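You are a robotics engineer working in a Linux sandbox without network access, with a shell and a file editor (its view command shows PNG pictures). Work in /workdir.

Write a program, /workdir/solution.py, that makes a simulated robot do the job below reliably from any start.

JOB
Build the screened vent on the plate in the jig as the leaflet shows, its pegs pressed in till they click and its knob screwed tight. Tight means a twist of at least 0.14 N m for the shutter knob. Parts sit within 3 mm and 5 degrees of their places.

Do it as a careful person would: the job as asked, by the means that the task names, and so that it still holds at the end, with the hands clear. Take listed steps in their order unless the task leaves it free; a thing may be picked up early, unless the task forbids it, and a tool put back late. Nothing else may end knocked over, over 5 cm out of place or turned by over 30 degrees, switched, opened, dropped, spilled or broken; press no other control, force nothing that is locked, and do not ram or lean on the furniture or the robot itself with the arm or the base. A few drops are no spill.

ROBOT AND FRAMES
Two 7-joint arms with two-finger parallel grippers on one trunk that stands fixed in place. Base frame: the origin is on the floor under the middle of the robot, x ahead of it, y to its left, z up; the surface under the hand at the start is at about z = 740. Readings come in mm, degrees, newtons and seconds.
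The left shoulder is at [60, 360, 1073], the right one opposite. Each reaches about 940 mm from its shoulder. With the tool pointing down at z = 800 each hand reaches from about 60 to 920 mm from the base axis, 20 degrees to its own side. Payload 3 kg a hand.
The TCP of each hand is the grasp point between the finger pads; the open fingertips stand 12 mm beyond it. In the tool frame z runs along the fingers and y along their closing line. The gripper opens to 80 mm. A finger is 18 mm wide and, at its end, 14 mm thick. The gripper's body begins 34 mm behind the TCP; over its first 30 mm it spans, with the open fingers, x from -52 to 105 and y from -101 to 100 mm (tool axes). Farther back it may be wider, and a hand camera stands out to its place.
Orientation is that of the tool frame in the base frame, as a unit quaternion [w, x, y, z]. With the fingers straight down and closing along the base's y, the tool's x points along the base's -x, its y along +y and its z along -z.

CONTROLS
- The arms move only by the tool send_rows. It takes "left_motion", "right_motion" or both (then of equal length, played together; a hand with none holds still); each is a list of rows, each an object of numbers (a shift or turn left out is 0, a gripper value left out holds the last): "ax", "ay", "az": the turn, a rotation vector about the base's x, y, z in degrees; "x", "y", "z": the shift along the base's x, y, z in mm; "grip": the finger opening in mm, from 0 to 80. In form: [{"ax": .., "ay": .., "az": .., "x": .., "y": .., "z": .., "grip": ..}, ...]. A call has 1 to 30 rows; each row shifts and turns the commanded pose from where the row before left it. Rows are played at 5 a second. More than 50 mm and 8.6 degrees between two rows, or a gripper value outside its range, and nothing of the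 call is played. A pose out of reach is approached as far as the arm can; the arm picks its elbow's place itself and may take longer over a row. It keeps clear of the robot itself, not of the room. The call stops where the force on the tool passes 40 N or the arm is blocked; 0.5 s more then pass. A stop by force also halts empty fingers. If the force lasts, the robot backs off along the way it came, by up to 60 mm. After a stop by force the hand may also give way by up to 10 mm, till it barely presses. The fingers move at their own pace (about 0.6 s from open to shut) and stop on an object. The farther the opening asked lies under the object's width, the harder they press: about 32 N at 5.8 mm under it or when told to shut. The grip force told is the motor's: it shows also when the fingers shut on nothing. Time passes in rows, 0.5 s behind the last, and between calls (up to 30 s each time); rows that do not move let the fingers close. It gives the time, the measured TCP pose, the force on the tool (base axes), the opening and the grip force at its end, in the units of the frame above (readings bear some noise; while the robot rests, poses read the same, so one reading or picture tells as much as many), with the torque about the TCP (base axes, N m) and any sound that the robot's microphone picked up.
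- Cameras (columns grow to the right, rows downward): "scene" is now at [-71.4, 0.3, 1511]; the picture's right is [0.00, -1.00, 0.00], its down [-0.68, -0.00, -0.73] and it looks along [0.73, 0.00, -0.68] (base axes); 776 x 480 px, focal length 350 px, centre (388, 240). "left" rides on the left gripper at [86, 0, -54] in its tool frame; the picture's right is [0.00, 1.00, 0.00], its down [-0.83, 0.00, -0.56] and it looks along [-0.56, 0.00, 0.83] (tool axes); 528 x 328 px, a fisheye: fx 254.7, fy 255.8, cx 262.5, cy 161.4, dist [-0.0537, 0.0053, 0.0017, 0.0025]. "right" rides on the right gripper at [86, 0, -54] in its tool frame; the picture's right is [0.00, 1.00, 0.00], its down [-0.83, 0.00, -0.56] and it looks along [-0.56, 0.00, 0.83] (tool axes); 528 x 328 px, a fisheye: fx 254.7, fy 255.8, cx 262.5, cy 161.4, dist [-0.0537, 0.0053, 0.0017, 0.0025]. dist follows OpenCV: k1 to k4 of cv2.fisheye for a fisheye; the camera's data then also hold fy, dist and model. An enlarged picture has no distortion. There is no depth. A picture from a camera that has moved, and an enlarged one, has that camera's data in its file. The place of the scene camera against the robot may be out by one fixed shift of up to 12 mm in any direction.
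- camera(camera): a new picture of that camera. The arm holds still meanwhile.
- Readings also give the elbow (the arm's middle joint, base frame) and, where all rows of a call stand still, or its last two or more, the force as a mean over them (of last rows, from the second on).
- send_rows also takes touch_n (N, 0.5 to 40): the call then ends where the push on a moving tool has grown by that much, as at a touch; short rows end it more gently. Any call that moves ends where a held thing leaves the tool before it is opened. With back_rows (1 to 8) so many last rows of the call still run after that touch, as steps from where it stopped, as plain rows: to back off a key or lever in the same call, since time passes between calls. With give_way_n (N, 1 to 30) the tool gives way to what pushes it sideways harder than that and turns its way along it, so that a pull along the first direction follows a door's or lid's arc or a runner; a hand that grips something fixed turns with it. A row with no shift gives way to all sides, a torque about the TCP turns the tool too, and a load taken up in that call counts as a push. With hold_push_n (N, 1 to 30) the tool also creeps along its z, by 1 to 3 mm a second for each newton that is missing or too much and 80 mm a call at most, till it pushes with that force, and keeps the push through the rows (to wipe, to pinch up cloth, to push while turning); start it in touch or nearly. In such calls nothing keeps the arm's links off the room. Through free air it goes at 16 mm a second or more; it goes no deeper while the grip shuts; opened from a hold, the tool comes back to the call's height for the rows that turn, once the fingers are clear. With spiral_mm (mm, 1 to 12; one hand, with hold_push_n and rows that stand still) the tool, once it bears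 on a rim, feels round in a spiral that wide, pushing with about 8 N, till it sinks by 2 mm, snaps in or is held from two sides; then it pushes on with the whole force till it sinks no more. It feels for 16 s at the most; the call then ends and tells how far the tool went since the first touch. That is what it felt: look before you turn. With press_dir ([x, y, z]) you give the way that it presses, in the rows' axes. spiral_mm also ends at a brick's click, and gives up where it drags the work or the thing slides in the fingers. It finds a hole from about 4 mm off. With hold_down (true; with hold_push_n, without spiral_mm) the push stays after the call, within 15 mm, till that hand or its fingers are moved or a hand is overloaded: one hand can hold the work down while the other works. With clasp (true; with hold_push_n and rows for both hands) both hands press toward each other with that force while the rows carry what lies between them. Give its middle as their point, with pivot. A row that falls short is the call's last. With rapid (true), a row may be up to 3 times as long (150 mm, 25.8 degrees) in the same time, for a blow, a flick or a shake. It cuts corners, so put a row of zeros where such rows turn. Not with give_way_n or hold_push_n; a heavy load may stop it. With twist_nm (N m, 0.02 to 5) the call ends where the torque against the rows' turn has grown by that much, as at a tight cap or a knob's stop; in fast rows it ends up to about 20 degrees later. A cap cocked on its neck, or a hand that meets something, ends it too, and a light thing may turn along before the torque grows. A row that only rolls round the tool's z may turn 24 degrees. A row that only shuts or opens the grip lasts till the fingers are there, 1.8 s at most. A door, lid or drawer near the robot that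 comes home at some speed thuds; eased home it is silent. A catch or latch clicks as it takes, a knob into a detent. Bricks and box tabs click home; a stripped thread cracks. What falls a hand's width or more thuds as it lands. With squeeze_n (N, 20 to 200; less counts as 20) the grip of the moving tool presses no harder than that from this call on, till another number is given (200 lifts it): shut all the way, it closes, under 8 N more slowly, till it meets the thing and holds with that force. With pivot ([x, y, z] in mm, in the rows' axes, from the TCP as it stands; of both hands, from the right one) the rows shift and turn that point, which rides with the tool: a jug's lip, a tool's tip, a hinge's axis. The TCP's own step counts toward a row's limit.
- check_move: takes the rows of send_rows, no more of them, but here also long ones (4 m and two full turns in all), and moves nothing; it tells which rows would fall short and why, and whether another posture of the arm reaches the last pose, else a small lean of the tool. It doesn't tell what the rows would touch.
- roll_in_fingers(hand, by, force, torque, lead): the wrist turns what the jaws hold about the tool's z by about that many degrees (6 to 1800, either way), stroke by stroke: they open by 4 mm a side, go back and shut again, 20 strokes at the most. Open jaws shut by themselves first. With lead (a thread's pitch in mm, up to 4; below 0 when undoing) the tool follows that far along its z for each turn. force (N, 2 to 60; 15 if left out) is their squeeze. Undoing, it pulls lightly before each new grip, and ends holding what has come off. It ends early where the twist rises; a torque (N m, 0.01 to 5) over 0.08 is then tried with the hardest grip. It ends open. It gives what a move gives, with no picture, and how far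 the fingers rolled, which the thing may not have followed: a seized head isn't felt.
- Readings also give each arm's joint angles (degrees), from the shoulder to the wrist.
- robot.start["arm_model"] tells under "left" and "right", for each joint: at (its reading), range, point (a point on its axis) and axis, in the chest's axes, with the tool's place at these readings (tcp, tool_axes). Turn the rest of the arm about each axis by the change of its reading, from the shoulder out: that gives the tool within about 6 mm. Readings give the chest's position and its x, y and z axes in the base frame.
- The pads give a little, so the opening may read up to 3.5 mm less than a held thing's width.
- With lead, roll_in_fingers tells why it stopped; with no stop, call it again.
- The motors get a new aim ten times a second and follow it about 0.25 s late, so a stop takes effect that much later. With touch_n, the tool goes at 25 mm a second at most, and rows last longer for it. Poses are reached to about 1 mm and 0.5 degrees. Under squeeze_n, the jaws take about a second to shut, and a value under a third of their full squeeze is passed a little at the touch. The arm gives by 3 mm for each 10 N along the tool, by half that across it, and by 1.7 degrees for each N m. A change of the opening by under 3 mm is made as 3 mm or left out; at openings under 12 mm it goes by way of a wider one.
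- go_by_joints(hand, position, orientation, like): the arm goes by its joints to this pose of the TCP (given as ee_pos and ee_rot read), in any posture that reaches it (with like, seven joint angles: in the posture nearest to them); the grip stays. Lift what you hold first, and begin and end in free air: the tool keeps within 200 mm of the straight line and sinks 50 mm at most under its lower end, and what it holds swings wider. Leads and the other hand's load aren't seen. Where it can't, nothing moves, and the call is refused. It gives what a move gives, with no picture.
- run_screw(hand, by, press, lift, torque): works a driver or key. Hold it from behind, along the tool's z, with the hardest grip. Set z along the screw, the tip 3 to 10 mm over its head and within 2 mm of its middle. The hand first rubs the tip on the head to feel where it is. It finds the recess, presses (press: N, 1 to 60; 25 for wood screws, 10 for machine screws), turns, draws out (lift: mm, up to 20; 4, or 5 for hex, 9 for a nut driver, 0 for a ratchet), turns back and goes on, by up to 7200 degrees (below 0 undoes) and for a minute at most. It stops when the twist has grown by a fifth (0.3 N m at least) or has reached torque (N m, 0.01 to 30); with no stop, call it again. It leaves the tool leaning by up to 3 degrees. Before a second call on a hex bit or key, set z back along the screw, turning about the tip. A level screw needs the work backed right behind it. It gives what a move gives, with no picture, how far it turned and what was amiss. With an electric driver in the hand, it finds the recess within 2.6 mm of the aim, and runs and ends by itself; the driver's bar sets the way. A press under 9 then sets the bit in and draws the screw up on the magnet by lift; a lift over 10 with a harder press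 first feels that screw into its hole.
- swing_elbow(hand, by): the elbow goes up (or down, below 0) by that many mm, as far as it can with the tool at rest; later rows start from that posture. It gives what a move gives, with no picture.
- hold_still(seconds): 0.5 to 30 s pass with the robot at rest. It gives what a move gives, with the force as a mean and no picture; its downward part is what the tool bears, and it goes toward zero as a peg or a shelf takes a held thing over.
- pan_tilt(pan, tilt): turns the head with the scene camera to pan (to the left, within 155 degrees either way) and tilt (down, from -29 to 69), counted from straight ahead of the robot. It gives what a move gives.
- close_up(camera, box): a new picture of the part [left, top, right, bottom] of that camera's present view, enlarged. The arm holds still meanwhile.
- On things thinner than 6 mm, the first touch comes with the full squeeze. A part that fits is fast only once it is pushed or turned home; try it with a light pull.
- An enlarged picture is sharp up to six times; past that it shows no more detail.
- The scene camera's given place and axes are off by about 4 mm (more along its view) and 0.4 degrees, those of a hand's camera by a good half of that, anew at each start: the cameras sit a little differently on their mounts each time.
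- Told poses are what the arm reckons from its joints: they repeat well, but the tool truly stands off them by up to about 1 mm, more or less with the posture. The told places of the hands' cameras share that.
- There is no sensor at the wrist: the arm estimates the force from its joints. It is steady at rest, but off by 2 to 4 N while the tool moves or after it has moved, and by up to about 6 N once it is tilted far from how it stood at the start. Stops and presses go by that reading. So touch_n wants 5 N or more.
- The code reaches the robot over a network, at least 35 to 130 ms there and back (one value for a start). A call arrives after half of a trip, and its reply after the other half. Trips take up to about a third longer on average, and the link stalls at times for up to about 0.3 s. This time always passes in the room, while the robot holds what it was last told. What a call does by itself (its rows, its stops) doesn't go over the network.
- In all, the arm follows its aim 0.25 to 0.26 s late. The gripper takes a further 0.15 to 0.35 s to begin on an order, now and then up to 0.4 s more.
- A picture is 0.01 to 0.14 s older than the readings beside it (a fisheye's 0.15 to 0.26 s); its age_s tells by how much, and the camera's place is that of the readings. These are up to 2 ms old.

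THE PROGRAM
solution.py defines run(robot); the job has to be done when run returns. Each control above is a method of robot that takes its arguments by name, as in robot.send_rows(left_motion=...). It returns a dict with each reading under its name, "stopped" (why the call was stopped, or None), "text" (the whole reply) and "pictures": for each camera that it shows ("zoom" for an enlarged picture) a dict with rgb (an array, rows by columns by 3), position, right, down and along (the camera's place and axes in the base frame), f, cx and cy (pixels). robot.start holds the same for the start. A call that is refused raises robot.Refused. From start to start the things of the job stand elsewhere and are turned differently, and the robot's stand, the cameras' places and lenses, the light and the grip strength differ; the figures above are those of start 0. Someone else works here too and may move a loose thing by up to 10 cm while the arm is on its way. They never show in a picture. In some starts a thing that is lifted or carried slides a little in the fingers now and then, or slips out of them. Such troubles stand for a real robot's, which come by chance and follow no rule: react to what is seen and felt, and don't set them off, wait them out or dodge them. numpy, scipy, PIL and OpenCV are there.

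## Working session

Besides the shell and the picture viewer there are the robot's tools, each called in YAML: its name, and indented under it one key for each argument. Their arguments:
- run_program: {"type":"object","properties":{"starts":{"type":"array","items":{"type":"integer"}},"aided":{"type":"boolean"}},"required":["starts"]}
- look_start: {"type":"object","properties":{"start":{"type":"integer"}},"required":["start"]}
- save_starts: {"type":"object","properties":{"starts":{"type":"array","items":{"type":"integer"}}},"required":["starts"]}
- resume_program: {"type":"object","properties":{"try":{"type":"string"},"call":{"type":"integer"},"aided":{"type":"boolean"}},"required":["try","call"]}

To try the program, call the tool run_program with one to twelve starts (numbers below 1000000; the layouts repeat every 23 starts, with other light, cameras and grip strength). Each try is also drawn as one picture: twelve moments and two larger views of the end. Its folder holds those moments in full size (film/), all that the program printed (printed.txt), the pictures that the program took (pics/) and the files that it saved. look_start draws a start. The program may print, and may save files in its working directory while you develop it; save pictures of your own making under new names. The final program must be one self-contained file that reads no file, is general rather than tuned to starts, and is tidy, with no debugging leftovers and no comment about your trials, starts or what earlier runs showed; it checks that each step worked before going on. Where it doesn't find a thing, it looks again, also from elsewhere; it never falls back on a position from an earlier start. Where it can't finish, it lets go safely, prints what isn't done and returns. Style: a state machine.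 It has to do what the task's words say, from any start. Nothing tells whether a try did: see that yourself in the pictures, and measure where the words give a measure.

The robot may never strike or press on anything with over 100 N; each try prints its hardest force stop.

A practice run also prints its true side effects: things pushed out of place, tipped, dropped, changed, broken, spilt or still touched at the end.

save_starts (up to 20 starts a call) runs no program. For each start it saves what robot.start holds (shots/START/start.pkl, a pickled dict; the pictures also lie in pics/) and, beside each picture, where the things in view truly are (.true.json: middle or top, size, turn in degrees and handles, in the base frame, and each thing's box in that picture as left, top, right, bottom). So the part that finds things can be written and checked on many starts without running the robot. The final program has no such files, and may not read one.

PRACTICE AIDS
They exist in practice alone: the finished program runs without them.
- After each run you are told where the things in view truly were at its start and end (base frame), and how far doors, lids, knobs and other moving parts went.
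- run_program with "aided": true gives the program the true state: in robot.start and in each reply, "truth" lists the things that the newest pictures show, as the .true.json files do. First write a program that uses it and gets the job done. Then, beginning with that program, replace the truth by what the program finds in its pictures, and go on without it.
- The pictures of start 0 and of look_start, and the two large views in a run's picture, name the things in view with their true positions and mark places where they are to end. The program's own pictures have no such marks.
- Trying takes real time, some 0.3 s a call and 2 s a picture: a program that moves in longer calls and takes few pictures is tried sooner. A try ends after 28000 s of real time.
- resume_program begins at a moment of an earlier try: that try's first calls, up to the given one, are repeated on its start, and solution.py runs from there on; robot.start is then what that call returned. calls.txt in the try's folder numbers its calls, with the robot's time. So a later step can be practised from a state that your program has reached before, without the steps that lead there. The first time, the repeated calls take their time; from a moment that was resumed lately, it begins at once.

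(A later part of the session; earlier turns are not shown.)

```bash
cd /workdir && cat src/a_geometry.py src/b_shapes.py
```

```text
"""Builds the screened vent on the plate in the jig: screen, shutter, two guides, four pegs, knob.

Things are found by fitting their edges in enlarged pictures. Grasps are chosen by reach and clearance.
Lengths are in mm and angles in degrees; a pose is a 4 x 4 matrix.
"""
import collections
import contextlib
import enum
import itertools
from typing import NamedTuple

import cv2
import numpy as np
from scipy import fft, ndimage
from scipy.spatial.transform import Rotation

# ---------------------------------------------------------------- geometry

X, Y, Z = np.eye(3)


def unit(v):
    return v / np.maximum(np.linalg.norm(v, axis=-1, keepdims=True), 1e-9)


def turn(vector):
    return Rotation.from_rotvec(np.asarray(vector, float), degrees=True).as_matrix()


def turn_vector(rotation):
    return Rotation.from_matrix(rotation).as_rotvec(degrees=True)


def pose(position=(0, 0, 0), rotation=np.eye(3)):
    result = np.eye(4)
    result[:3, :3], result[:3, 3] = rotation, position
    return result


def inverse(t):
    return pose(-t[:3, :3].T @ t[:3, 3], t[:3, :3].T)


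def apply(t, points):
    return np.asarray(points, float) @ t[:3, :3].T + t[:3, 3]


def shifted(t, shift):
    return pose(t[:3, 3] + shift, t[:3, :3])


def turned(t, vector, about):
    """The pose turned by a rotation vector about a point."""
    rotation = turn(vector)
    return pose(about + rotation @ (t[:3, 3] - about), rotation @ t[:3, :3])


def raised(poses, by):
    return pose(Z * by) @ poses


def dot(a, b):
    return np.sum(a * b, -1, keepdims=True)


def heading(v):
    return np.degrees(np.arctan2(v[..., 1], v[..., 0]))


def direction(angle):
    return np.array([np.cos(np.radians(angle)), np.sin(np.radians(angle)), 0.0])


def wrap(angle):
    return (angle + 180) % 360 - 180


def angle_between(a, b):
    return np.degrees(np.arccos(np.clip(unit(a) @ unit(b), -1, 1)))


def least_turn(a, b):
    """The smallest rotation vector that brings direction a to direction b."""
    return unit(np.cross(a, b)) * angle_between(a, b)


def between(a, b, shares, spin=0):
    """Poses on the way from a to b: a turn about the vertical (spin adds whole turns) and a tilt, side by side."""
    x, y, z, w = Rotation.from_matrix(b[:3, :3] @ a[:3, :3].T).as_quat()
    yaw = wrap(2 * np.degrees(np.arctan2(z, w))) + 360 * spin
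    tilt = turn_vector(turn(-Z * yaw) @ b[:3, :3] @ a[:3, :3].T)
    shares = np.reshape(shares, (-1, 1))
    poses = np.tile(np.eye(4), (len(shares), 1, 1))
    poses[:, :3, :3] = turn(shares * Z * yaw) @ turn(shares * tilt) @ a[:3, :3]
    poses[:, :3, 3] = a[:3, 3] + shares * (b[:3, 3] - a[:3, 3])
    return poses


def steps(poses):
    """The shifts and rotation vectors from each pose to the next."""
    poses = np.asarray(poses)
    return np.diff(poses[:, :3, 3], axis=0), turn_vector(poses[1:, :3, :3] @ poses[:-1, :3, :3].transpose(0, 2, 1))


def apart(a, b):
    """Distance and angle between two poses."""
    return tuple(float(np.linalg.norm(step)) for step in steps([a, b]))


class Boxes:
    """Oriented boxes: middles, axes (as columns) and half sizes."""

    def __init__(self, middle, axes, half):
        self.middle, self.axes, self.half = middle, axes, half

    @classmethod
    def spanning(cls, *spans):
        """Upright boxes, each given as (x0, x1, y0, y1, z0, z1)."""
        spans = np.array(spans, float).reshape(-1, 3, 2)
        return cls(spans.mean(2), np.tile(np.eye(3), (len(spans), 1, 1)), np.abs(np.diff(spans)[..., 0]) / 2)

    def __len__(self):
        return len(self.middle)

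    def __getitem__(self, which):
        return Boxes(self.middle[which], self.axes[which], self.half[which])

    def __add__(self, other):
        return Boxes(*(np.concatenate(pair) for pair in
                       ((self.middle, other.middle), (self.axes, other.axes), (self.half, other.half))))

    def at(self, t):
        return Boxes(apply(t, self.middle), t[:3, :3] @ self.axes, self.half)

    def grown(self, by):
        return Boxes(self.middle, self.axes, self.half + by)

    def corners(self):
        signs = np.array(list(itertools.product((-1, 1), repeat=3)))
        return self.middle[:, None] + np.einsum("bij,bkj->bki", self.axes, signs * self.half[:, None])

    def local(self, points):
        return np.einsum("pbi,bij->pbj", np.reshape(points, (-1, 1, 3)) - self.middle, self.axes)

    def distance(self, points):
        """Distance of every point from every box."""
        return np.linalg.norm(np.maximum(np.abs(self.local(points)) - self.half, 0), axis=2)

    def hide(self, points, eye):
        """Which of the points lie behind a box as seen from the eye."""
        start = self.local(points)
        way = self.local(eye) - start
        way[np.abs(way) < 1e-9] = 1e-9
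        a, b = (-self.half - start) / way, (self.half - start) / way
        enter, leave = np.minimum(a, b).max(2), np.maximum(a, b).min(2)
        return ((enter < leave) & (leave > 0) & (enter < 1)).any(1)

    def clearance(self, poses, others, horizon=30.0):
        """For each pose of these boxes, their least separation from the others, at most the horizon."""
        poses = np.reshape(poses, (-1, 4, 4))
        middle = (np.einsum("kij,bj->kbi", poses[:, :3, :3], self.middle) + poses[:, None, :3, 3]).reshape(-1, 3)
        axes = (poses[:, None, :3, :3] @ self.axes).reshape(-1, 3, 3)
        half = np.tile(self.half, (len(poses), 1))
        extent = np.einsum("bij,bj->bi", np.abs(axes), half)
        other_extent = np.einsum("bij,bj->bi", np.abs(others.axes), others.half)
        rough = (np.abs(middle[:, None] - others.middle) - extent[:, None] - other_extent).max(2)
        mine, theirs = np.nonzero(rough < horizon)
        a, b = axes[mine].transpose(0, 2, 1), others.axes[theirs].transpose(0, 2, 1)
        tests = unit(np.concatenate([a, b, np.cross(a[:, :, None], b[:, None]).reshape(-1, 9, 3)], 1))
        gap = (np.abs(tests @ (middle[mine] - others.middle[theirs])[..., None])
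               - np.abs(tests @ axes[mine]) @ half[mine, :, None]
               - np.abs(tests @ others.axes[theirs]) @ others.half[theirs, :, None])[..., 0]
        gap[np.linalg.norm(tests, axis=2) < 0.5] = -np.inf
        least = np.full(len(poses), float(horizon))
        np.minimum.at(least, mine // len(self), gap.max(1))
        return least


NOTHING = Boxes.spanning()


# ---------------------------------------------------------------- shapes


def line(a, b, spacing=3.0):
    """Points along an edge, with its direction."""
    a, b = np.array(a, float), np.array(b, float)
    count = max(2, int(np.linalg.norm(b - a) / spacing))
    points = a + (b - a) * ((np.arange(count) + 0.5) / count)[:, None]
    return np.hstack([points, np.tile(unit(b - a), (count, 1))])


def rectangle(x0, x1, y0, y1, z, spacing=3.0):
    corners = [(x0, y0, z), (x1, y0, z), (x1, y1, z), (x0, y1, z)]
    return np.vstack([line(corners[i - 1], corners[i], spacing) for i in range(4)])


def ring(x, y, z, radius, count=16):
    angles = np.arange(count) * 2 * np.pi / count
    c, s, zero = np.cos(angles), np.sin(angles), np.zeros(count)
    return np.stack([x + radius * c, y + radius * s, z + zero, -s, c, zero], 1)


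def block(x0, x1, y0, y1, z0, z1, spacing=3.0):
    return np.vstack([rectangle(x0, x1, y0, y1, z, spacing) for z in (z0, z1)]
                     + [line((x, y, z0), (x, y, z1), spacing) for x in (x0, x1) for y in (y0, y1)])


class Shape:
    """A rigid thing: the boxes that hold it, its edges, and the (z, radius) profile of a turned part of it."""

    def __init__(self, name, boxes, edges=(), profile=(), screens=None):
        self.name, self.boxes = name, boxes
        self.edges = np.vstack([np.zeros((0, 6)), *edges])
        self.profile = np.reshape(profile, (-1, 2)).astype(float)
        self.turned = len(self.profile) > 0
        self.screens = (boxes if screens is None else screens).grown(-0.15)
        self.radius = np.linalg.norm(boxes.corners(), axis=2).max()

    def outline(self, eye):
        """The points and directions of the edges that show from an eye in the shape's own frame."""
        edges = np.vstack([self.edges, *self._turned_edges(eye)])
        hidden = self.screens.hide(edges[:, :3], eye)
        if self.turned:
            rays = edges[:, None, :3] + unit(eye - edges[:, :3])[:, None] * np.geomspace(0.7, 45, 22)[:, None]
            radius = np.interp(rays[..., 2], *self.profile.T, left=0, right=0)
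            hidden |= (np.hypot(rays[..., 0], rays[..., 1]) < radius - 0.12).any(1)
        return edges[~hidden, :3], edges[~hidden, 3:]

    def _turned_edges(self, eye):
        """The rings that are sharp or lie on the silhouette, and the silhouette's lines between them."""
        normals = np.vstack([(-1, 0), unit(np.diff(self.profile, axis=0))[:, ::-1] * [-1, 1], (1, 0)])
        for (z, radius), below, above in zip(self.profile, normals, normals[1:]):
            edge = ring(0, 0, z, radius, int(radius * 4) + 4)
            sight = np.column_stack([np.full(len(edge), eye[2] - z), edge[:, :2] @ eye[:2] / radius - radius])
            yield edge[((sight @ below) * (sight @ above) < 0) | (below @ above < 0.5)]
        for (z0, r0), (z1, r1) in zip(self.profile, self.profile[1:]):
            cosine = (r0 + (r1 - r0) / (z1 - z0) * (eye[2] - z0)) / max(np.hypot(*eye[:2]), 1e-6)
            if abs(cosine) < 1 and z1 - z0 > 1:
                for side in (-1, 1):
                    out = direction(heading(eye) + side * np.degrees(np.arccos(cosine)))
                    yield line(out * r0 + Z * z0, out * r1 + Z * z1, 1.2)


SIDES = (-1, 1)
SLOTS = (-57.5, -23.7, 23.7, 57.5)
HOLE_X, HOLE_Y = 43.0, 85.0
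SCREEN_THICK, SHUTTER_THICK, STUD_HIGH, GUIDE_THICK = 5.0, 11.0, 11.0, 18.0
GUIDE_HOLE = 3.5
PEG_HEAD, PEG_LONG = 12.0, 42.0
KNOB_HIGH, KNOB_WAIST = 37.0, 28.0

# The jig's frame lies in the middle of the plate's top, x across the plate and away from the robot.
PLATE_HIGH = 28.0
POSTS = [span for a in SIDES for b in SIDES for span in
         ((a * 57.8, a * 70, b * 70, b * 122.3, -16, 10), (a * 29.5, a * 70, b * 110.3, b * 122.3, -16, 10))]
JIG = Shape(
    "jig",
    Boxes.spanning((-88, 88, -140, 140, -PLATE_HIGH, -16), (-57.5, 57.5, -110, 110, -16, 0), *POSTS),
    [rectangle(-57.5, 57.5, -110, 110, 0), rectangle(-88, 88, -140, 140, -16, 6),
     rectangle(-23.6, 23.6, -75.6, 75.6, 0)]
    + [ring(a * HOLE_X, b * HOLE_Y, 0, 4.1) for a in SIDES for b in SIDES]
    + [rectangle(-17.8, 17.8, y - 7.8, y + 7.8, -5.5) for y in SLOTS],
    screens=Boxes.spanning((-88, 88, -140, 140, -PLATE_HIGH, -16), *POSTS,
                           *[(a * 23.6, a * 57.5, -110, 110, -16, 0) for a in SIDES],
                           *[(-57.5, 57.5, b * 75.6, b * 110, -16, 0) for b in SIDES]))

# The other frames lie in the middle of the thing's underside, x along its length.
RACK = Shape("rack", Boxes.spanning((-85, 85, -14, 14, 0, 28), (-100, 100, -14, 14, 0, 6)),
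             [rectangle(-85, 85, -14, 14, 28), rectangle(-100, 100, -14, 14, 6)]
             + [ring(x, 0, 28, 4.6, 10) for x in (-67.5, -22.5, 22.5, 67.5)])
STAND = Shape("stand", Boxes.spanning((-80, 80, -45, 45, 0, 5), *[(-72, 72, a * 24, a * 36, 5, 14) for a in SIDES]),
              [rectangle(-80, 80, -45, 45, 5)] + [rectangle(-72, 72, a * 24, a * 36, 14, 6) for a in SIDES])
LEAFLET_LEAN = pose(rotation=turn(Y * 26))
LEAFLET = Shape("leaflet", Boxes.spanning((-8, 8, -212, 212, 0, 300)).at(LEAFLET_LEAN),
                [line(*apply(LEAFLET_LEAN, [(0, y0, z0), (0, y1, z1)]), 5) for y0, z0, y1, z1 in
                 [(-202, 0, 202, 0), (-194, 7, 194, 7), (-194, 136, 194, 136)]
                 + [(y, 7, y, 136) for y in (-202, -194, -97, 0, 97, 194, 202)]], screens=NOTHING)
SCREEN = Shape("screen", Boxes.spanning((-75, 75, -23, 23, 0, SCREEN_THICK)),
               [block(-75, 75, -23, 23, 0, SCREEN_THICK), rectangle(-70, 70, -18, 18, SCREEN_THICK)])
SHUTTER = Shape("shutter",
                Boxes.spanning((-85, 85, -27, 27, 0, SHUTTER_THICK),
                               (-3, 3, -3, 3, SHUTTER_THICK, SHUTTER_THICK + STUD_HIGH)),
                [block(-85, 85, -27, 27, 0, SHUTTER_THICK)]
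                + [rectangle(x - 8, x + 8, -18, 18, SHUTTER_THICK) for x in SLOTS])
GUIDE = Shape("guide", Boxes.spanning((-110, 110, -18, 18, 0, GUIDE_THICK)),
              [rectangle(-109.7, 109.7, -17.65, 17.65, GUIDE_THICK), line((-110, 18, 0), (110, 18, 0)),
               line((-102, -18, 11.3), (102, -18, 11.3))]
              + [line((x, y, 0), (x, y, GUIDE_THICK)) for x in (-110, 110) for y in (-18, 18)]
              + [line((x, -18, 0), (x, 18, 0)) for x in (-110, 110)]
              + [ring(a * HOLE_Y, GUIDE_HOLE, GUIDE_THICK, 4.5, 24) for a in SIDES])
KNOB = Shape("knob", Boxes.spanning((-11, 11, -11, 11, 0, 18), (-15.5, 15.5, -15.5, 15.5, 18, KNOB_HIGH)),
             profile=[(0, 11), (17, 10), (22.5, 15.5), (33.5, 15.5), (KNOB_HIGH, 11)], screens=NOTHING)

# A peg's frame lies in the middle of its head, z pointing away from its tip.
PEG_TIP = PEG_LONG - PEG_HEAD / 2
PEG = Shape("peg", Boxes.spanning((-8, 8, -8, 8, -6, 6), (-4, 4, -4, 4, -PEG_TIP, -6)),
            profile=[(-PEG_TIP, 2.6), (1.6 - PEG_TIP, 4), (-6.01, 4), (-6, 8), (3.6, 8), (6, 5.6)], screens=NOTHING)


# The hand's shapes are given in the tool frame.
CAMERA_MOUNT = pose((85.6, 0, -55), turn(Y * -34.23) @ np.column_stack([Y, -X, Z]))
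PALM = Boxes.spanning((-20, 20, -102, 102, -50, -34), (-31, 31, -104, 104, -125, -50), (-53, -28, -18, 18, -85, -44))
WRIST = Boxes.spanning((-50, 50, -85, 85, -190, -113), (-70, 70, -70, 70, -290, -190))
CAMERA_BODY = (Boxes.spanning((-15, 15, -14, 14, -27, 0)).at(CAMERA_MOUNT)
               + Boxes.spanning((20, 80, -6, 6, -98, -68)))


def finger_boxes(gap):
    steps = ((8.8, 0, 14, -6.4, 9), (6, 0, 14, 9, 11.5), (10, 7, 20, -15, -6.4), (10.5, 10, 25.5, -36, -15))
    return Boxes.spanning(*[(-wide, wide, side * (gap / 2 + y0), side * (gap / 2 + y1), z0, z1)
                            for wide, y0, y1, z0, z1 in steps for side in SIDES])


def hand_boxes(gap):
    return finger_boxes(gap) + PALM + WRIST + CAMERA_BODY


def finger_shape(gap):
    """The edges of the fingertips, in the frame of the hand's camera."""
    ends = np.array([((8.75, 0.5, -6.3), (8.75, 7.3, -6.3)), ((-8.75, 0.5, -6.3), (-8.75, 7.3, -6.3)),
                     ((7.7, 8.22, -6.3), (-7.7, 8.22, -6.3)), ((8.7, 9.2, -5.8), (8.7, 9.2, 6.7)),
                     ((8.2, 0.5, 9.1), (8.2, 12, 9.1)), ((8.7, 14.04, -5.8), (8.7, 14.04, 6.7))]) + Y * gap / 2
    seen = inverse(CAMERA_MOUNT)
    return Shape("fingers", finger_boxes(gap).at(seen),
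                 [line(*apply(seen, pair * [1, side, 1]), 0.5) for pair in ends for side in SIDES], screens=NOTHING)
```

```bash
cd /workdir && cat src/c_vision.py; for r in 029_start6 029_start9; do dev/st $r; done
```

```text
# ---------------------------------------------------------------- vision


def sample(image, uv):
    """The picture's values at the points uv; zero outside it."""
    uv = (uv - 0.5).astype(np.float32)
    return cv2.remap(image, uv[..., 0], uv[..., 1], cv2.INTER_LINEAR)


def edge_field(shade):
    """Per pixel: the strength of the sharp edge there, how sure it is, and its doubled normal angle."""
    def slopes(blur):
        smooth = cv2.GaussianBlur(shade, (0, 0), blur)
        return cv2.Sobel(smooth, -1, 1, 0, ksize=1, scale=0.5), cv2.Sobel(smooth, -1, 0, 1, ksize=1, scale=0.5)

    fx, fy, cx, cy = np.array([*slopes(1.1), *slopes(4.0)]) / (cv2.GaussianBlur(shade, (0, 0), 5.0) + 24)
    hx, hy = fx - cx, fy - cy
    xx, yy, xy = (fx * hx).mean(2), (fy * hy).mean(2), (fx * hy + fy * hx).mean(2)
    strength = np.sqrt(np.maximum(xx + yy, 0))
    noise = 3.0 * np.percentile(strength[strength > 0], 40) + 0.002 if strength.any() else 1.0
    size = np.hypot(xx - yy, xy) + 1e-12
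    return np.dstack([strength, strength ** 2 / (strength ** 2 + noise ** 2), (xx - yy) / size, xy / size]
                     ).astype(np.float32)


class View:
    """An enlarged picture, its camera's pose, and the boxes of the robot that stand in it."""

    def __init__(self, picture, camera, blockers=NOTHING, tool=None):
        self.shade = picture["rgb"].astype(np.float32)
        self.f, self.centre = picture["f"], np.array([picture["cx"], picture["cy"]])
        self.size = np.array(self.shade.shape[1::-1])
        self.camera, self.blockers, self.tool = camera, blockers, tool
        self.field = edge_field(self.shade)

    @property
    def eye(self):
        return self.camera[:3, 3]

    def project(self, points):
        local = (points - self.eye) @ self.camera[:3, :3]
        return self.centre + self.f * local[..., :2] / np.maximum(local[..., 2:], 1e-3)

    def shows(self, points, blockers=NOTHING):
        uv = self.project(points)
        return ((uv > 4) & (uv < self.size - 4)).all(1) & ~(self.blockers + blockers).hide(points, self.eye)

    def outline(self, shape, t, blockers):
        """The shape's edge points that show, with their directions."""
        points, ways = shape.outline(apply(inverse(t), self.eye))
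        points, ways = apply(t, points), ways @ t[:3, :3].T
        shown = self.shows(points, blockers)
        return points[shown], ways[shown]

    def edges_near(self, points, ways, middle, reach, keep=4):
        """For each edge point, the nearest picture edges along its normal and how a small motion shifts it.

        Gives their offsets (px), their weights, the offset's change with a shift and a turn about the middle,
        and the normals.
        """
        uv = self.project(points)
        along = unit(self.project(points + 0.2 * ways) - uv)
        normal = along[:, ::-1] * [-1, 1]
        local = (points - self.eye) @ self.camera[:3, :3]
        slope = np.column_stack([normal, -(normal * local[:, :2]).sum(1) / local[:, 2]]) * self.f / local[:, 2:]
        slope = slope @ self.camera[:3, :3].T
        change = np.hstack([slope, np.radians(np.cross(points - middle, slope))])
        steps = np.arange(-reach - 1, reach + 1.1)
        across = uv[:, None] + steps[:, None] * normal[:, None]
        field = np.mean([sample(self.field, across + side * along[:, None]) for side in (-1.5, 0, 1.5)], 0)
        match = (field[..., 2] * (normal[:, :1] ** 2 - normal[:, 1:] ** 2)
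                 + field[..., 3] * 2 * normal[:, :1] * normal[:, 1:])
        before, here, after = field[:, :-2, 0], field[:, 1:-1, 0], field[:, 2:, 0]
        weight = ((here > before) & (here >= after)) * (field[..., 1] * np.maximum(match, 0) ** 3)[:, 1:-1]
        offset = steps[1:-1] + np.clip(0.5 * (before - after) / np.minimum(before - 2 * here + after, -1e-9), -1, 1)
        best = np.argsort(-weight, 1)[:, :keep]
        return np.take_along_axis(offset, best, 1), np.take_along_axis(weight, best, 1), change, normal


class Fit(NamedTuple):
    """A fitted pose and how much of the edges was found: in the mean over their directions, and over their points."""
    pose: np.ndarray
    score: float = 0.0
    share: float = 0.0


def fit(shape, start, views, blockers=NOTHING, freedom=(5, 5, 5, 5, 5, 5), reach=3.0, axes=np.eye(3)):
    """Moves the shape from the start until its edges lie on those in the views.

    Freedom is how far it is expected to move along and about the axes, reach how far off an edge may lie.
    """
    t, moved = start, np.zeros(6)
    both = np.kron(np.eye(2), axes)
    prior = both / np.square(np.maximum(freedom, 1e-3)) @ both.T
    for share in (1.0, 0.45, 0.2, 0.0):
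        found = []
        for view in views:
            points, ways = view.outline(shape, t, blockers)
            if len(points):
                scale = view.f / np.mean((points - view.eye) @ view.camera[:3, 2])
                span = max(share * reach * scale, 2.5)
                found.append((*view.edges_near(points, ways, t[:3, 3], int(min(span, 60)) + 2),
                              np.full(len(points), span)))
        if not found:
            return Fit(start)
        offset, weight, change, normals, span = (np.concatenate(part) for part in zip(*found))
        step = np.zeros(6)
        for narrowing in np.geomspace(0.55, 0.3, 6):
            width = (span * narrowing)[:, None]
            near = weight * np.exp(-0.5 * ((offset - (change @ step)[:, None]) / width) ** 2)
            belief = near / (near.sum(1, keepdims=True) + 0.15) / (2 * width ** 2)
            stiffness = change.T @ (change * belief.sum(1)[:, None]) + prior
            step = np.linalg.solve(stiffness, change.T @ (belief * offset).sum(1) - prior @ moved)
        t, moved = shifted(turned(t, step[3:], t[:3, 3]), step[:3]), moved + step
    hit = (weight * np.exp(-0.5 * ((offset - (change @ step)[:, None]) / 1.2) ** 2)).max(1)
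    spread = np.linalg.det(normals.T * hit @ normals) / np.linalg.det(normals.T @ normals + 3 * np.eye(2))
    return Fit(t, np.sqrt(max(spread, 0)), hit.sum() / (len(hit) + 3))


def detect(shape, view, poses, middle, half, height, cell, blockers=NOTHING, count=4):
    """Slides the shape, in each of the given poses, over a level area; gives the best places with their scores."""
    fine = max(1, int(round(cell * view.f / np.linalg.norm(np.append(middle[:2], height) - view.eye))))
    cells = (2 * (np.array(half) + shape.radius) / cell).astype(int)
    corner = middle[:2] - cells * cell / 2

    def grid(split):
        gx, gy = np.meshgrid(*(corner[i] + (np.arange(cells[i] * split) + 0.5) * cell / split for i in (0, 1)))
        return np.dstack([gx, gy, np.full_like(gx, height)])

    uv = view.project(grid(fine))
    level = cv2.remap(view.shade, *(uv - 0.5).astype(np.float32).transpose(2, 0, 1), cv2.INTER_LINEAR,
                      borderMode=cv2.BORDER_REPLICATE)
    edges = edge_field(level)
    edges = cv2.resize(edges[..., 2:] * edges[..., 1:2], tuple(cells), interpolation=cv2.INTER_AREA)
    edges = cv2.GaussianBlur(edges, (0, 0), 0.7)
    mask = np.ones(view.shade.shape[:2], np.uint8)
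    for corners in (view.blockers + blockers).grown(0.8).corners():
        outline = np.clip(view.project(corners), -8000, 8000).astype(np.int32)
        cv2.fillConvexPoly(mask, cv2.convexHull(outline), 0)
    edges *= sample(mask, view.project(grid(1)))[..., None]
    size = [fft.next_fast_len(n) for n in edges.shape[:2]]
    spectrum = fft.fft2(edges[..., 0] + 1j * edges[..., 1], size)

    best, which = np.zeros(size), np.zeros(size, int)
    for index, t in enumerate(poses):
        t = shifted(t, np.append(middle[:2], 0))
        points, ways = shape.outline(apply(inverse(t), view.eye))
        ends = apply(t, np.stack([points, points + 0.2 * ways])) - view.eye
        ends = (view.eye + ends * (height - view.eye[2]) / ends[..., 2:])[..., :2]
        way = unit(ends[1] - ends[0])
        column, row = np.round((ends[0] - middle[:2]) / cell).astype(int).T
        stencil = np.zeros(size, np.complex64)
        np.add.at(stencil, (row % size[0], column % size[1]), -(way[:, 0] + 1j * way[:, 1]) ** 2 / len(way))
        score = fft.ifft2(spectrum * fft.fft2(stencil).conj()).real
        which[score > best] = index
        best = np.maximum(best, score)

    rows, columns = np.nonzero((best == ndimage.maximum_filter(best, int(10 / cell) | 1)) & (best > 0))
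    places = corner + (np.column_stack([columns, rows]) + 0.5) * cell
    inside = np.nonzero((np.abs(places - middle[:2]) <= half).all(1))[0]
    inside = inside[np.argsort(-best[rows[inside], columns[inside]])[:count]]
    return [(best[rows[i], columns[i]], shifted(poses[which[rows[i], columns[i]]], np.append(places[i], 0)))
            for i in inside]



def best_of(fits):
    return max(fits, key=lambda found: found.score)
029_start6: 0:SURVEY 67:SCREEN 91 106 111:SHUTTER 132 138:CLEAR 155 155:FAR_GUIDE 203 210:NEAR_GUIDE [T243] 243 [T260] 260 [T274] 274 [T288] 288 [T304] 304 [T318] 318 [T334] 334 [T348] 348 [T362] 
029_start9: 0:SURVEY 66:SCREEN 94 109 114:SHUTTER 154 161:CLEAR 180 180:FAR_GUIDE 228 235:NEAR_GUIDE [T297] 297 [T311] 311 [T357] 357 [T373] 373 [T389] 389 [T403] 403 [T417] 417 [T433] 433 [T449] 
```

```bash
cd /workdir && dev/lg 029_start6 155 275 | head -90
```

```text
 0 STATE SURVEY
 155 STATE CLEAR
 155 search knob 1 [809.3, 70.4, 762.6]
 155 sweep knob 1 [809.3, 70.4, 762.6]
 155 search peg 4 [809.3, 70.4, 762.6]
 155 sweep peg 4 [809.3, 70.4, 762.6]
 155 STATE FAR_GUIDE
 160 holds Fit 0.69/0.70 <807.8 69.7 766.0 y-90.1> [0.4 0.3 0.6] [808.0, 69.0, 779.0] yaw-90.0 tilt0 [768.0, 790.0]
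 165 seen Fit 0.65/0.68 <640.3 -138.4 740.1 y-187.5> both Fit 0.67/0.74 <639.9 -138.4 739.5 y-187.5> [641.0, -137.0, 749.0] yaw172.0 tilt0 [740.0, 758.0]
 165 = plan_direct Plan inf left g<-83.7 0.0 25.1 y0.0 z[0.64, 0.0, -0.77]> op41 goal<847.9 70.5 769.3 y-90.0 z[-0.07, -0.0, 1.0]> 
 165 = plan_by_stages Plan 4.7 left g<0.0 0.0 15.5 y-180.0 z[0.0, 0.0, -1.0]> op45 goal<480.0 -55.0 740.0 y-210.0> 
 165 pick guide<639.9 -138.5 740.0 y-187.5> Plan 4.7 left g<0.0 0.0 15.5 y-180.0 z[0.0, 0.0, -1.0]> op45 goal<480.0 -55.0 740.0 y-210.0>
 168 = see_thing Fit 0.65/0.69 <641.2 -137.4 739.9 y-187.9> 
 170 > left 6 {'touch_n': 12} [641.5, -136.9, 767.7] F [-1.5, 0.3, 2.5] T [0.1, -0.34, 0.04] gap 44.4 
 171 > left 8 {'touch_n': 9} [641.2, -137.3, 755.3] F [-1.5, -0.9, 2.9] T [0.3, -0.24, 0.09] gap 44.4 
 174 held Fit 0.66/0.76 <640.5 -138.0 765.2 y-187.8 z[0.01, 0.03, 1.0]> moved <0.8 0.4 0.2 y-0.2 z[-0.0, -0.04, 1.0]>
 174 set_down Plan 4.7 left g<0.0 0.0 15.5 y-180.0 z[0.0, 0.0, -1.0]> op45 goal<480.0 -55.0 740.0 y-210.0>
 176 > left 7 {'touch_n': 12} [480.5, -55.0, 763.2] F [-1.4, 0.4, 1.5] T [0.18, -0.3, 0.06] gap 35.2 
 177 > left 8 {'touch_n': 6} [480.9, -55.7, 757.4] F [-1.3, -1.1, 0.4] T [0.32, -0.28, 0.16] gap 35.2 
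 177 let_go left 49.00
 184 seen Fit 0.52/0.52 <480.5 -56.3 740.0 y-209.6> both Fit 0.58/0.60 <480.2 -56.5 739.3 y-209.6> [480.0, -55.0, 749.0] yaw150.0 tilt0 [740.0, 758.0]
 184 = plan_direct Plan 4.6 left g<-61.8 0.0 25.0 y-180.0 z[0.34, 0.0, -0.94]> op45 goal<847.9 70.5 769.3 y-90.0 z[-0.07, -0.0, 1.0]> 
 184 pick guide<480.3 -56.5 740.0 y-209.6> Plan 4.6 left g<-61.8 0.0 25.0 y-180.0 z[0.34, 0.0, -0.94]> op45 goal<847.9 70.5 769.3 y-90.0 z[-0.07, -0.0, 1.0]>
 188 = see_thing Fit 0.68/0.75 <480.4 -55.5 740.1 y-209.8> 
 190 > left 6 {'touch_n': 12} [534.3, -86.4, 777.6] F [-1.2, 0.2, 0.6] T [-0.09, -0.32, 0.06] gap 45.1 
 191 > left 9 {'touch_n': 9} [534.2, -86.2, 764.7] F [0.8, 1.3, 1.6] T [-0.22, -0.17, 0.08] gap 45.1 
 194 held Fit 0.18/0.79 <480.4 -55.8 765.0 y-210.0 z[0.01, -0.0, 1.0]> moved <-0.0 0.2 0.5 y0.0 z[-0.01, 0.0, 1.0]>
 197 held Fit 0.21/0.93 <849.0 70.6 794.7 y-90.0 z[-0.07, -0.01, 1.0]> moved <0.0 -0.3 1.7 y0.0 z[0.01, -0.0, 1.0]>
 197 = see_thing Fit 0.37/0.79 <809.8 69.7 768.0 y-0.0> 
 197 lack [ -0.56 -0.86 -11.46] [ 0.66 0.93 12.3 ]
 198 > left 6 {'touch_n': 10} [846.7, 132.2, 806.4] F [-1.3, -0.4, 1.0] T [0.29, -0.2, 0.19] gap 35.2 
 199 held Fit 0.21/0.93 <848.3 69.9 783.0 y-90.0 z[-0.07, -0.0, 1.0]> moved <-0.0 0.0 -0.0 y0.0>
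 199 = see_thing Fit 0.00/0.83 <809.7 69.7 768.0 y0.1> 
 199 lack [ 0. -0.16 0.19] [0.11 0.19 0.34]
 200 > left 16 {'touch_n': 6} [846.1, 132.1, 794.2] F [-1.2, 0.1, 2.6] T [0.42, -0.1, 0.18] gap 35.2 stopped in row 13 (left hand): the force on the tool changed by as much as was asked; the
 200 height 1.7
 201 > left 6 {'touch_n': 6} [847.6, 132.1, 794.1] F [-0.9, 0.6, 1.5] T [0.28, -0.02, 0.09] gap 35.2 stopped in row 6 (left hand): the force on the tool changed by as much as was asked; the 
 201 let_go left 45.00
 203 STATE FAR_GUIDE
 210 holds Fit 0.72/0.75 <849.1 70.0 766.8 y-89.9> [0.2 0.8 0. ] [849.0, 69.0, 777.0] yaw-90.0 tilt0 [768.0, 786.0]
 210 STATE NEAR_GUIDE
 210 search guide 2 [809.3, 70.4, 762.6]
 212 adopt guide <871.8 -572.2 740.0 y-0.5>
 214 = False 
 214 = False 
 214 adopt guide <853.7 -572.0 740.0 y-0.4>
 216 = False 
 216 = False 
 216 adopt guide <886.9 -572.2 740.0 y-0.4>
 218 = False 
 218 = False 
 218 sweep guide 2 [809.3, 70.4, 762.6]
 221 adopt guide <769.5 64.9 776.4 y-269.8 z[-0.07, 0.12, 0.99]>
 225 seen Fit 0.48/0.47 <772.0 66.3 771.5 y-269.6 z[-0.03, 0.11, 0.99]> both Fit 0.71/0.74 <771.2 69.9 749.6 y89.4 z[-0.13, -0.03, 0.99]> [849.0, 69.0, 777.0] yaw-90.0 tilt0 [768.0, 786.0]
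 225 plan_at <807.8 70.1 767.4 y-90.0> [shutter<807.8 70.1 767.4 y-90.0>, None]
 228 = see_thing Fit 0.64/0.66 <808.9 70.0 767.4 y-90.0> 
 229 > left 11 {'touch_n': 9} [807.9, 71.2, 793.4] F [-1.3, -0.1, 1.0] T [0.06, -0.1, 0.31] gap 18.0 
 231 = see_thing Fit 0.57/0.60 <808.9 70.7 767.3 y-89.8> 
 231 = see_thing Fit 0.57/0.71 <810.0 69.7 768.0 y-0.1> 
 231 slide lack -1.0 [809.0, 71.0, 779.0] yaw-90.0 tilt0 [768.0, 790.0]
 232 > left 4 {'touch_n': 12} [807.9, 70.3, 793.8] F [-1.2, 0.0, 1.3] T [0.08, -0.12, 0.32] gap 4.4 
 233 = see_thing Fit 0.57/0.60 <808.9 69.8 767.2 y-89.7> 
 233 = see_thing Fit 0.61/0.73 <809.9 71.0 768.0 y-0.0> 
 233 slide lack 1.2 [809.0, 70.0, 779.0] yaw-90.0 tilt0 [768.0, 790.0]
 234 > left 4 {'touch_n': 12} [808.2, 71.1, 793.6] F [-0.8, -0.9, 1.3] T [0.15, -0.1, 0.26] gap 4.4 
 235 = see_thing Fit 0.56/0.59 <808.9 70.5 766.9 y-89.7> 
 235 = see_thing Fit 0.58/0.75 <809.6 70.3 768.0 y-0.1> 
 235 slide lack -0.2 [809.0, 71.0, 779.0] yaw-90.0 tilt0 [768.0, 790.0]
 236 > left 10 {'touch_n': 8} [810.0, 70.7, 793.9] F [-2.0, -0.9, 0.8] T [0.11, -0.15, 0.26] gap 4.4 stopped in row 7 (left hand): the force on the tool changed by as much as was asked; the 
 243 seen Fit 0.73/0.77 <769.5 69.1 746.8 y-269.2 z[-0.05, 0.0, 1.0]> both Fit 0.80/0.83 <769.0 71.1 744.5 y-269.8 z[0.01, -0.06, 1.0]> [850.0, 69.0, 777.0] yaw-90.0 tilt0 [768.0, 786.0]
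 243 = plan_direct Plan inf left g<-83.7 0.0 25.1 y0.0 z[0.64, 0.0, -0.77]> op41 goal<770.7 70.4 768.0 y-270.0> 
 243 = plan_by_stages Plan inf None gNone op0 goalNone 
 243 TROUBLE the guide cannot be taken where it lies
 243 STATE NEAR_GUIDE
 243 plan_at <809.8 70.6 766.9 y-89.6> [shutter<809.8 70.6 766.9 y-89.6>, None]
 246 = see_thing Fit 0.57/0.58 <811.3 69.9 767.0 y-89.9> 
 247 > left 11 {'touch_n': 9} [810.1, 71.0, 793.3] F [-2.4, -1.5, 1.4] T [0.32, -0.17, 0.06] gap 18.0 
 249 = see_thing Fit 0.59/0.60 <811.1 70.5 767.1 y-89.7> 
 249 = see_thing Fit 0.70/0.85 <809.5 69.5 767.9 y-0.1> 
 249 slide lack -0.9 [811.0, 71.0, 779.0] yaw-90.0 tilt0 [768.0, 790.0]
 250 > left 4 {'touch_n': 12} [810.1, 70.1, 793.3] F [-1.5, -0.6, 1.5] T [0.16, -0.03, -0.01] gap 4.4 
 251 = see_thing Fit 0.61/0.61 <811.2 69.2 767.1 y-89.8> 
 251 = see_thing Fit 0.71/0.86 <809.7 69.3 767.9 y-0.1> 
 251 slide lack 0.0 [811.0, 70.0, 779.0] yaw-90.0 tilt0 [768.0, 790.0]
 252 > left 10 {'touch_n': 8} [810.1, 69.9, 793.3] F [-1.4, -0.5, 1.4] T [0.13, -0.05, -0.01] gap 4.4 stopped in row 4 (left hand): the force on the tool changed by as much as was asked; the
 260 seen Fit 0.75/0.79 <769.4 70.4 745.0 y-269.2 z[-0.02, 0.07, 1.0]> both Fit 0.82/0.87 <771.5 70.4 747.2 y-90.5 z[-0.12, -0.02, 0.99]> [850.0, 69.0, 777.0] yaw-90.0 tilt0 [768.0, 786.0]
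 260 = plan_direct Plan inf left g<-83.7 0.0 25.1 y0.0 z[0.64, 0.0, -0.77]> op41 goal<770.7 70.4 768.0 y-270.0> 
 260 = plan_by_stages Plan inf None gNone op0 goalNone 
 260 TROUBLE the guide cannot be taken where it lies
 260 STATE NEAR_GUIDE
```

```bash
cd /workdir && dev/lg 029_start6 0 67 | head -60; echo ------; dev/lg 029_start9 0 66 | head -50; grep -n "measure" runs/029_start6/log.txt | head -12;  grep -n "measure" runs/029_start9/log.txt | head -12
```

```text
 0 STATE SURVEY
 1 calibrate left
 4 calibrate right
 6 survey 
 11 seen Fit 0.78/0.79 <809.9 70.0 767.2 y0.1> both Fit 0.75/0.75 <809.6 69.8 765.9 y-0.0> None
 16 seen Fit 0.63/0.66 <640.2 -138.4 740.2 y-187.5> both Fit 0.68/0.74 <640.2 -138.3 740.3 y-187.5> [641.0, -137.0, 749.0] yaw172.0 tilt0 [740.0, 758.0]
 21 seen Fit 0.64/0.72 <670.0 99.9 738.8 y90.0> both Fit 0.66/0.69 <669.5 99.7 737.4 y89.9> None
 23 = False 
 27 seen Fit 0.83/0.83 <809.7 287.4 753.1 y-0.1> both Fit 0.81/0.79 <809.7 287.3 752.9 y-0.1> [810.0, 288.0, 756.0] yaw0.0 tilt0 [754.0, 759.0]
 31 seen Fit 0.79/0.80 <838.0 409.4 752.0 y85.8 z[0.01, 0.13, 0.99]> both Fit 0.72/0.74 <838.0 409.8 751.8 y85.6 z[0.03, 0.14, 0.99]> [839.0, 412.0, 764.0] yaw86.0 tilt8 [740.0, 787.0]
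 35 seen Fit 0.71/0.72 <809.7 330.3 739.6 y90.0> both Fit 0.66/0.66 <809.3 330.1 738.5 y90.0> None
 44 search knob 1 [809.3, 70.4, 762.6]
 44 adopt knob <877.5 -136.9 740.0 y0.0>
 49 seen Fit 0.76/0.79 <878.3 -140.6 739.4 y-0.0> both Fit 0.53/0.55 <878.3 -140.7 740.3 y0.0> [878.0, -139.0, 758.0] yaw-147.0 tilt0 [740.0, 777.0]
 49 sweep knob 1 [809.3, 70.4, 762.6]
 49 search peg 4 [729.3, 70.4, 762.6]
 49 adopt peg <746.0 225.8 748.0 y11.6 z[0.96, 0.2, 0.21]>
 54 seen Fit 0.54/0.57 <744.1 226.3 746.9 y11.9 z[0.97, 0.2, 0.14]> both Fit 0.55/0.59 <744.2 226.3 748.1 y12.2 z[0.97, 0.21, 0.14]> [730.0, 223.0, 747.0] yaw104.0 tilt82 [734.0, 759.0]
 54 adopt peg <642.8 150.5 748.0 y-43.6 z[0.72, -0.68, 0.14]>
 58 seen Fit 0.61/0.66 <640.6 149.8 748.4 y-44.4 z[0.71, -0.69, 0.14]> both Fit 0.63/0.66 <640.5 149.8 747.8 y-44.3 z[0.71, -0.69, 0.14]> [631.0, 160.0, 747.0] yaw-169.0 tilt82 [734.0, 759.0
 58 adopt peg <549.7 22.6 748.0 y-190.5 z[-0.97, 0.18, 0.17]>
 62 seen Fit 0.56/0.59 <546.3 20.6 746.7 y-187.3 z[-0.98, 0.13, 0.14]> both Fit 0.54/0.57 <546.1 20.7 745.8 y-187.5 z[-0.98, 0.13, 0.14]> [562.0, 19.0, 747.0] yaw-63.0 tilt82 [734.0, 759.0]
 62 adopt peg <618.8 -12.7 748.0 y-225.2 z[-0.7, 0.7, 0.16]>
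 67 seen Fit 0.57/0.59 <616.7 -14.2 750.3 y-226.4 z[-0.68, 0.71, 0.2]> both Fit 0.45/0.49 <616.8 -14.5 749.1 y-225.5 z[-0.69, 0.71, 0.14]> [627.0, -24.0, 747.0] yaw-101.0 tilt82 [734.0, 759.
 67 sweep peg 4 [729.3, 70.4, 762.6]
 67 STATE SCREEN
------
 0 STATE SURVEY
 1 calibrate left
 4 calibrate right
 6 survey 
 11 seen Fit 0.77/0.78 <810.4 -82.1 767.5 y0.2> both Fit 0.69/0.69 <810.0 -81.7 767.3 y0.2> None
 15 seen Fit 0.61/0.70 <833.5 -249.9 739.7 y2.7> both Fit 0.53/0.61 <833.0 -249.8 740.4 y2.8> [834.0, -249.0, 749.0] yaw2.0 tilt0 [740.0, 758.0]
 19 seen Fit 0.58/0.62 <670.5 -51.6 739.3 y-269.8> both Fit 0.58/0.57 <670.0 -51.3 737.8 y-269.7> None
 24 seen Fit 0.34/0.43 <869.5 136.3 744.3 y-179.9 z[0.02, 0.12, 0.99]> both Fit 0.29/0.35 <867.8 136.4 741.5 y-179.9 z[-0.0, 0.09, 1.0]> [834.0, -249.0, 749.0] yaw2.0 tilt0 [740.0, 758.0]
 28 seen Fit 0.76/0.88 <808.7 137.2 751.1 y0.0> both Fit 0.75/0.76 <809.2 137.3 751.7 y-0.0> [810.0, 138.0, 756.0] yaw0.0 tilt0 [754.0, 759.0]
 32 seen Fit 0.68/0.68 <774.8 229.9 753.6 y-213.0> both Fit 0.67/0.67 <774.6 229.8 753.1 y-213.0> [775.0, 230.0, 765.0] yaw-33.0 tilt0 [754.0, 776.0]
 34 = False 
 43 search knob 1 [809.9, -81.9, 762.6]
 43 adopt knob <571.4 -57.6 740.0 y-0.0>
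 47 seen Fit 0.68/0.70 <568.7 -58.3 739.1 y-0.0> both Fit 0.66/0.67 <569.1 -58.2 740.3 y-0.0> [569.0, -57.0, 758.0] yaw170.0 tilt0 [740.0, 777.0]
 47 sweep knob 1 [809.9, -81.9, 762.6]
 47 search peg 4 [729.9, -81.9, 762.6]
 47 adopt peg <653.8 -269.8 748.0 y-95.3 z[-0.09, -0.98, 0.18]>
 51 seen Fit 0.63/0.70 <651.2 -270.2 747.2 y-92.2 z[-0.04, -0.99, 0.14]> both Fit 0.61/0.68 <651.5 -270.1 748.1 y-92.3 z[-0.04, -0.99, 0.14]> [653.0, -255.0, 747.0] yaw143.0 tilt82 [734.0, 7
 51 adopt peg <727.7 70.3 748.0 y-180.2 z[-0.99, 0.0, 0.17]>
 57 seen Fit 0.57/0.58 <725.0 73.0 748.4 y-180.1 z[-0.99, 0.0, 0.14]> both Fit 0.61/0.62 <725.0 73.2 748.5 y-181.1 z[-0.99, 0.02, 0.14]> [740.0, 73.0, 747.0] yaw-57.0 tilt82 [734.0, 759.0]
 57 adopt peg <585.9 15.0 748.0 y-71.0 z[0.32, -0.92, 0.21]>
 61 seen Fit 0.60/0.67 <582.6 17.2 746.7 y-65.5 z[0.41, -0.9, 0.14]> both Fit 0.59/0.63 <583.0 17.1 747.9 y-65.5 z[0.41, -0.9, 0.14]> [577.0, 31.0, 747.0] yaw170.0 tilt82 [734.0, 759.0]
 61 adopt peg <625.7 -147.6 748.0 y70.5 z[0.33, 0.94, 0.03]>
 66 seen Fit 0.65/0.73 <623.0 -147.1 747.4 y75.0 z[0.26, 0.96, 0.14]> both Fit 0.50/0.57 <622.7 -146.8 746.6 y75.0 z[0.26, 0.96, 0.14]> [620.0, -160.0, 747.0] yaw-160.0 tilt82 [734.0, 759.0]
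 66 sweep peg 4 [729.9, -81.9, 762.6]
 66 STATE SCREEN
9:   7   measure jig<804.7 80.5 768.0 y0.0 z[0.0, 0.0, 1.0]>
14:  11   measure guide<642.1 -135.7 740.0 y-187.8 z[0.0, -0.0, 1.0]>
20:  16   measure rack<667.2 99.7 740.0 y89.9 z[0.0, 0.0, 1.0]>
26:  21   measure guide<852.2 287.7 740.0 y0.7 z[0.0, 0.0, 1.0]>
29:  23   measure screen<825.7 291.8 740.0 y0.1 z[-0.0, -0.0, 1.0]>
34:  27   measure shutter<851.9 414.7 740.0 y86.4 z[0.02, 0.14, 0.99]>
39:  31   measure stand<807.2 327.8 740.0 y-270.0 z[-0.0, -0.0, 1.0]>
47:  44     measure knob<877.5 -136.9 740.0 y0.0 z[0.0, 0.0, 1.0]>
58:  49     measure peg<746.0 225.8 748.0 y11.6 z[0.96, 0.2, 0.21]>
66:  54     measure peg<642.8 150.5 748.0 y-43.6 z[0.72, -0.68, 0.14]>
73:  58     measure peg<549.7 22.6 748.0 y-190.5 z[-0.97, 0.18, 0.17]>
80:  62     measure peg<618.8 -12.7 748.0 y-225.2 z[-0.7, 0.7, 0.16]>
9:   7   measure jig<811.0 -82.5 768.0 y-0.3 z[0.0, 0.0, 1.0]>
14:  11   measure guide<834.1 -248.5 740.0 y2.6 z[0.0, -0.0, 1.0]>
19:  15   measure rack<667.7 -51.4 740.0 y89.7 z[0.0, -0.0, 1.0]>
24:  19   measure guide<856.8 134.6 740.0 y-0.1 z[-0.0, 0.0, 1.0]>
30:  24   measure screen<826.2 136.6 740.0 y-0.2 z[0.0, -0.0, 1.0]>
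35:  28   measure shutter<790.5 229.1 740.0 y-213.6 z[-0.01, 0.01, 1.0]>
40:  32   measure stand<398.5 508.2 740.0 y89.8 z[-0.0, 0.0, 1.0]>
46:  43     measure knob<571.4 -57.6 740.0 y-0.0 z[-0.0, 0.0, 1.0]>
56:  47     measure peg<653.8 -269.8 748.0 y-95.3 z[-0.09, -0.98, 0.18]>
63:  51     measure peg<727.7 70.3 748.0 y-180.2 z[-0.99, 0.0, 0.17]>
72:  57     measure peg<585.9 15.0 748.0 y-71.0 z[0.32, -0.92, 0.21]>
79:  61     measure peg<625.7 -147.6 748.0 y70.5 z[0.33, 0.94, 0.03]>
```

```bash
cd /workdir && cat dev/pics.py; ls runs/029_start6/v | head -5; ls runs/029_start6/pics | head; python3 - <<'E'
import cv2,numpy as np
a=cv2.imread('/workdir/runs/029_start6/v/0007.jpg'); b=cv2.imread('/workdir/runs/029_start9/v/0007.jpg')
print(a.shape if a is not None else None)
cv2.imwrite('/tmp/a.png',np.vstack([a,b]))
E
```

```text
import sys,glob,os; sys.path.insert(0,'/workdir/dev')
from core import *
d=glob.glob('/workdir/runs/%s*'%sys.argv[1])[0]; cols=int(sys.argv[2]); size=int(sys.argv[3])
F=sorted(glob.glob(d+'/v/*.jpg')); sel=[]
for a in sys.argv[4:]:
    lo,hi=(a.split('-')+[a])[:2]; sel+=[f for f in F if int(lo)<=int(f[-8:-4])<=int(hi)]
if os.path.exists('/tmp/a.png'): os.remove('/tmp/a.png')
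W('/tmp/a.png',tile([cv2.imread(f)[...,::-1] for f in sel],cols,size))
0003.jpg
0006.jpg
0007.jpg
0009.jpg
0009.pkl
000_left.json
000_left.png
000_right.json
000_right.png
000_scene.json
000_scene.png
002_zoom.json
002_zoom.png
003_zoom.json
003_zoom.png
(480, 776, 3)
```

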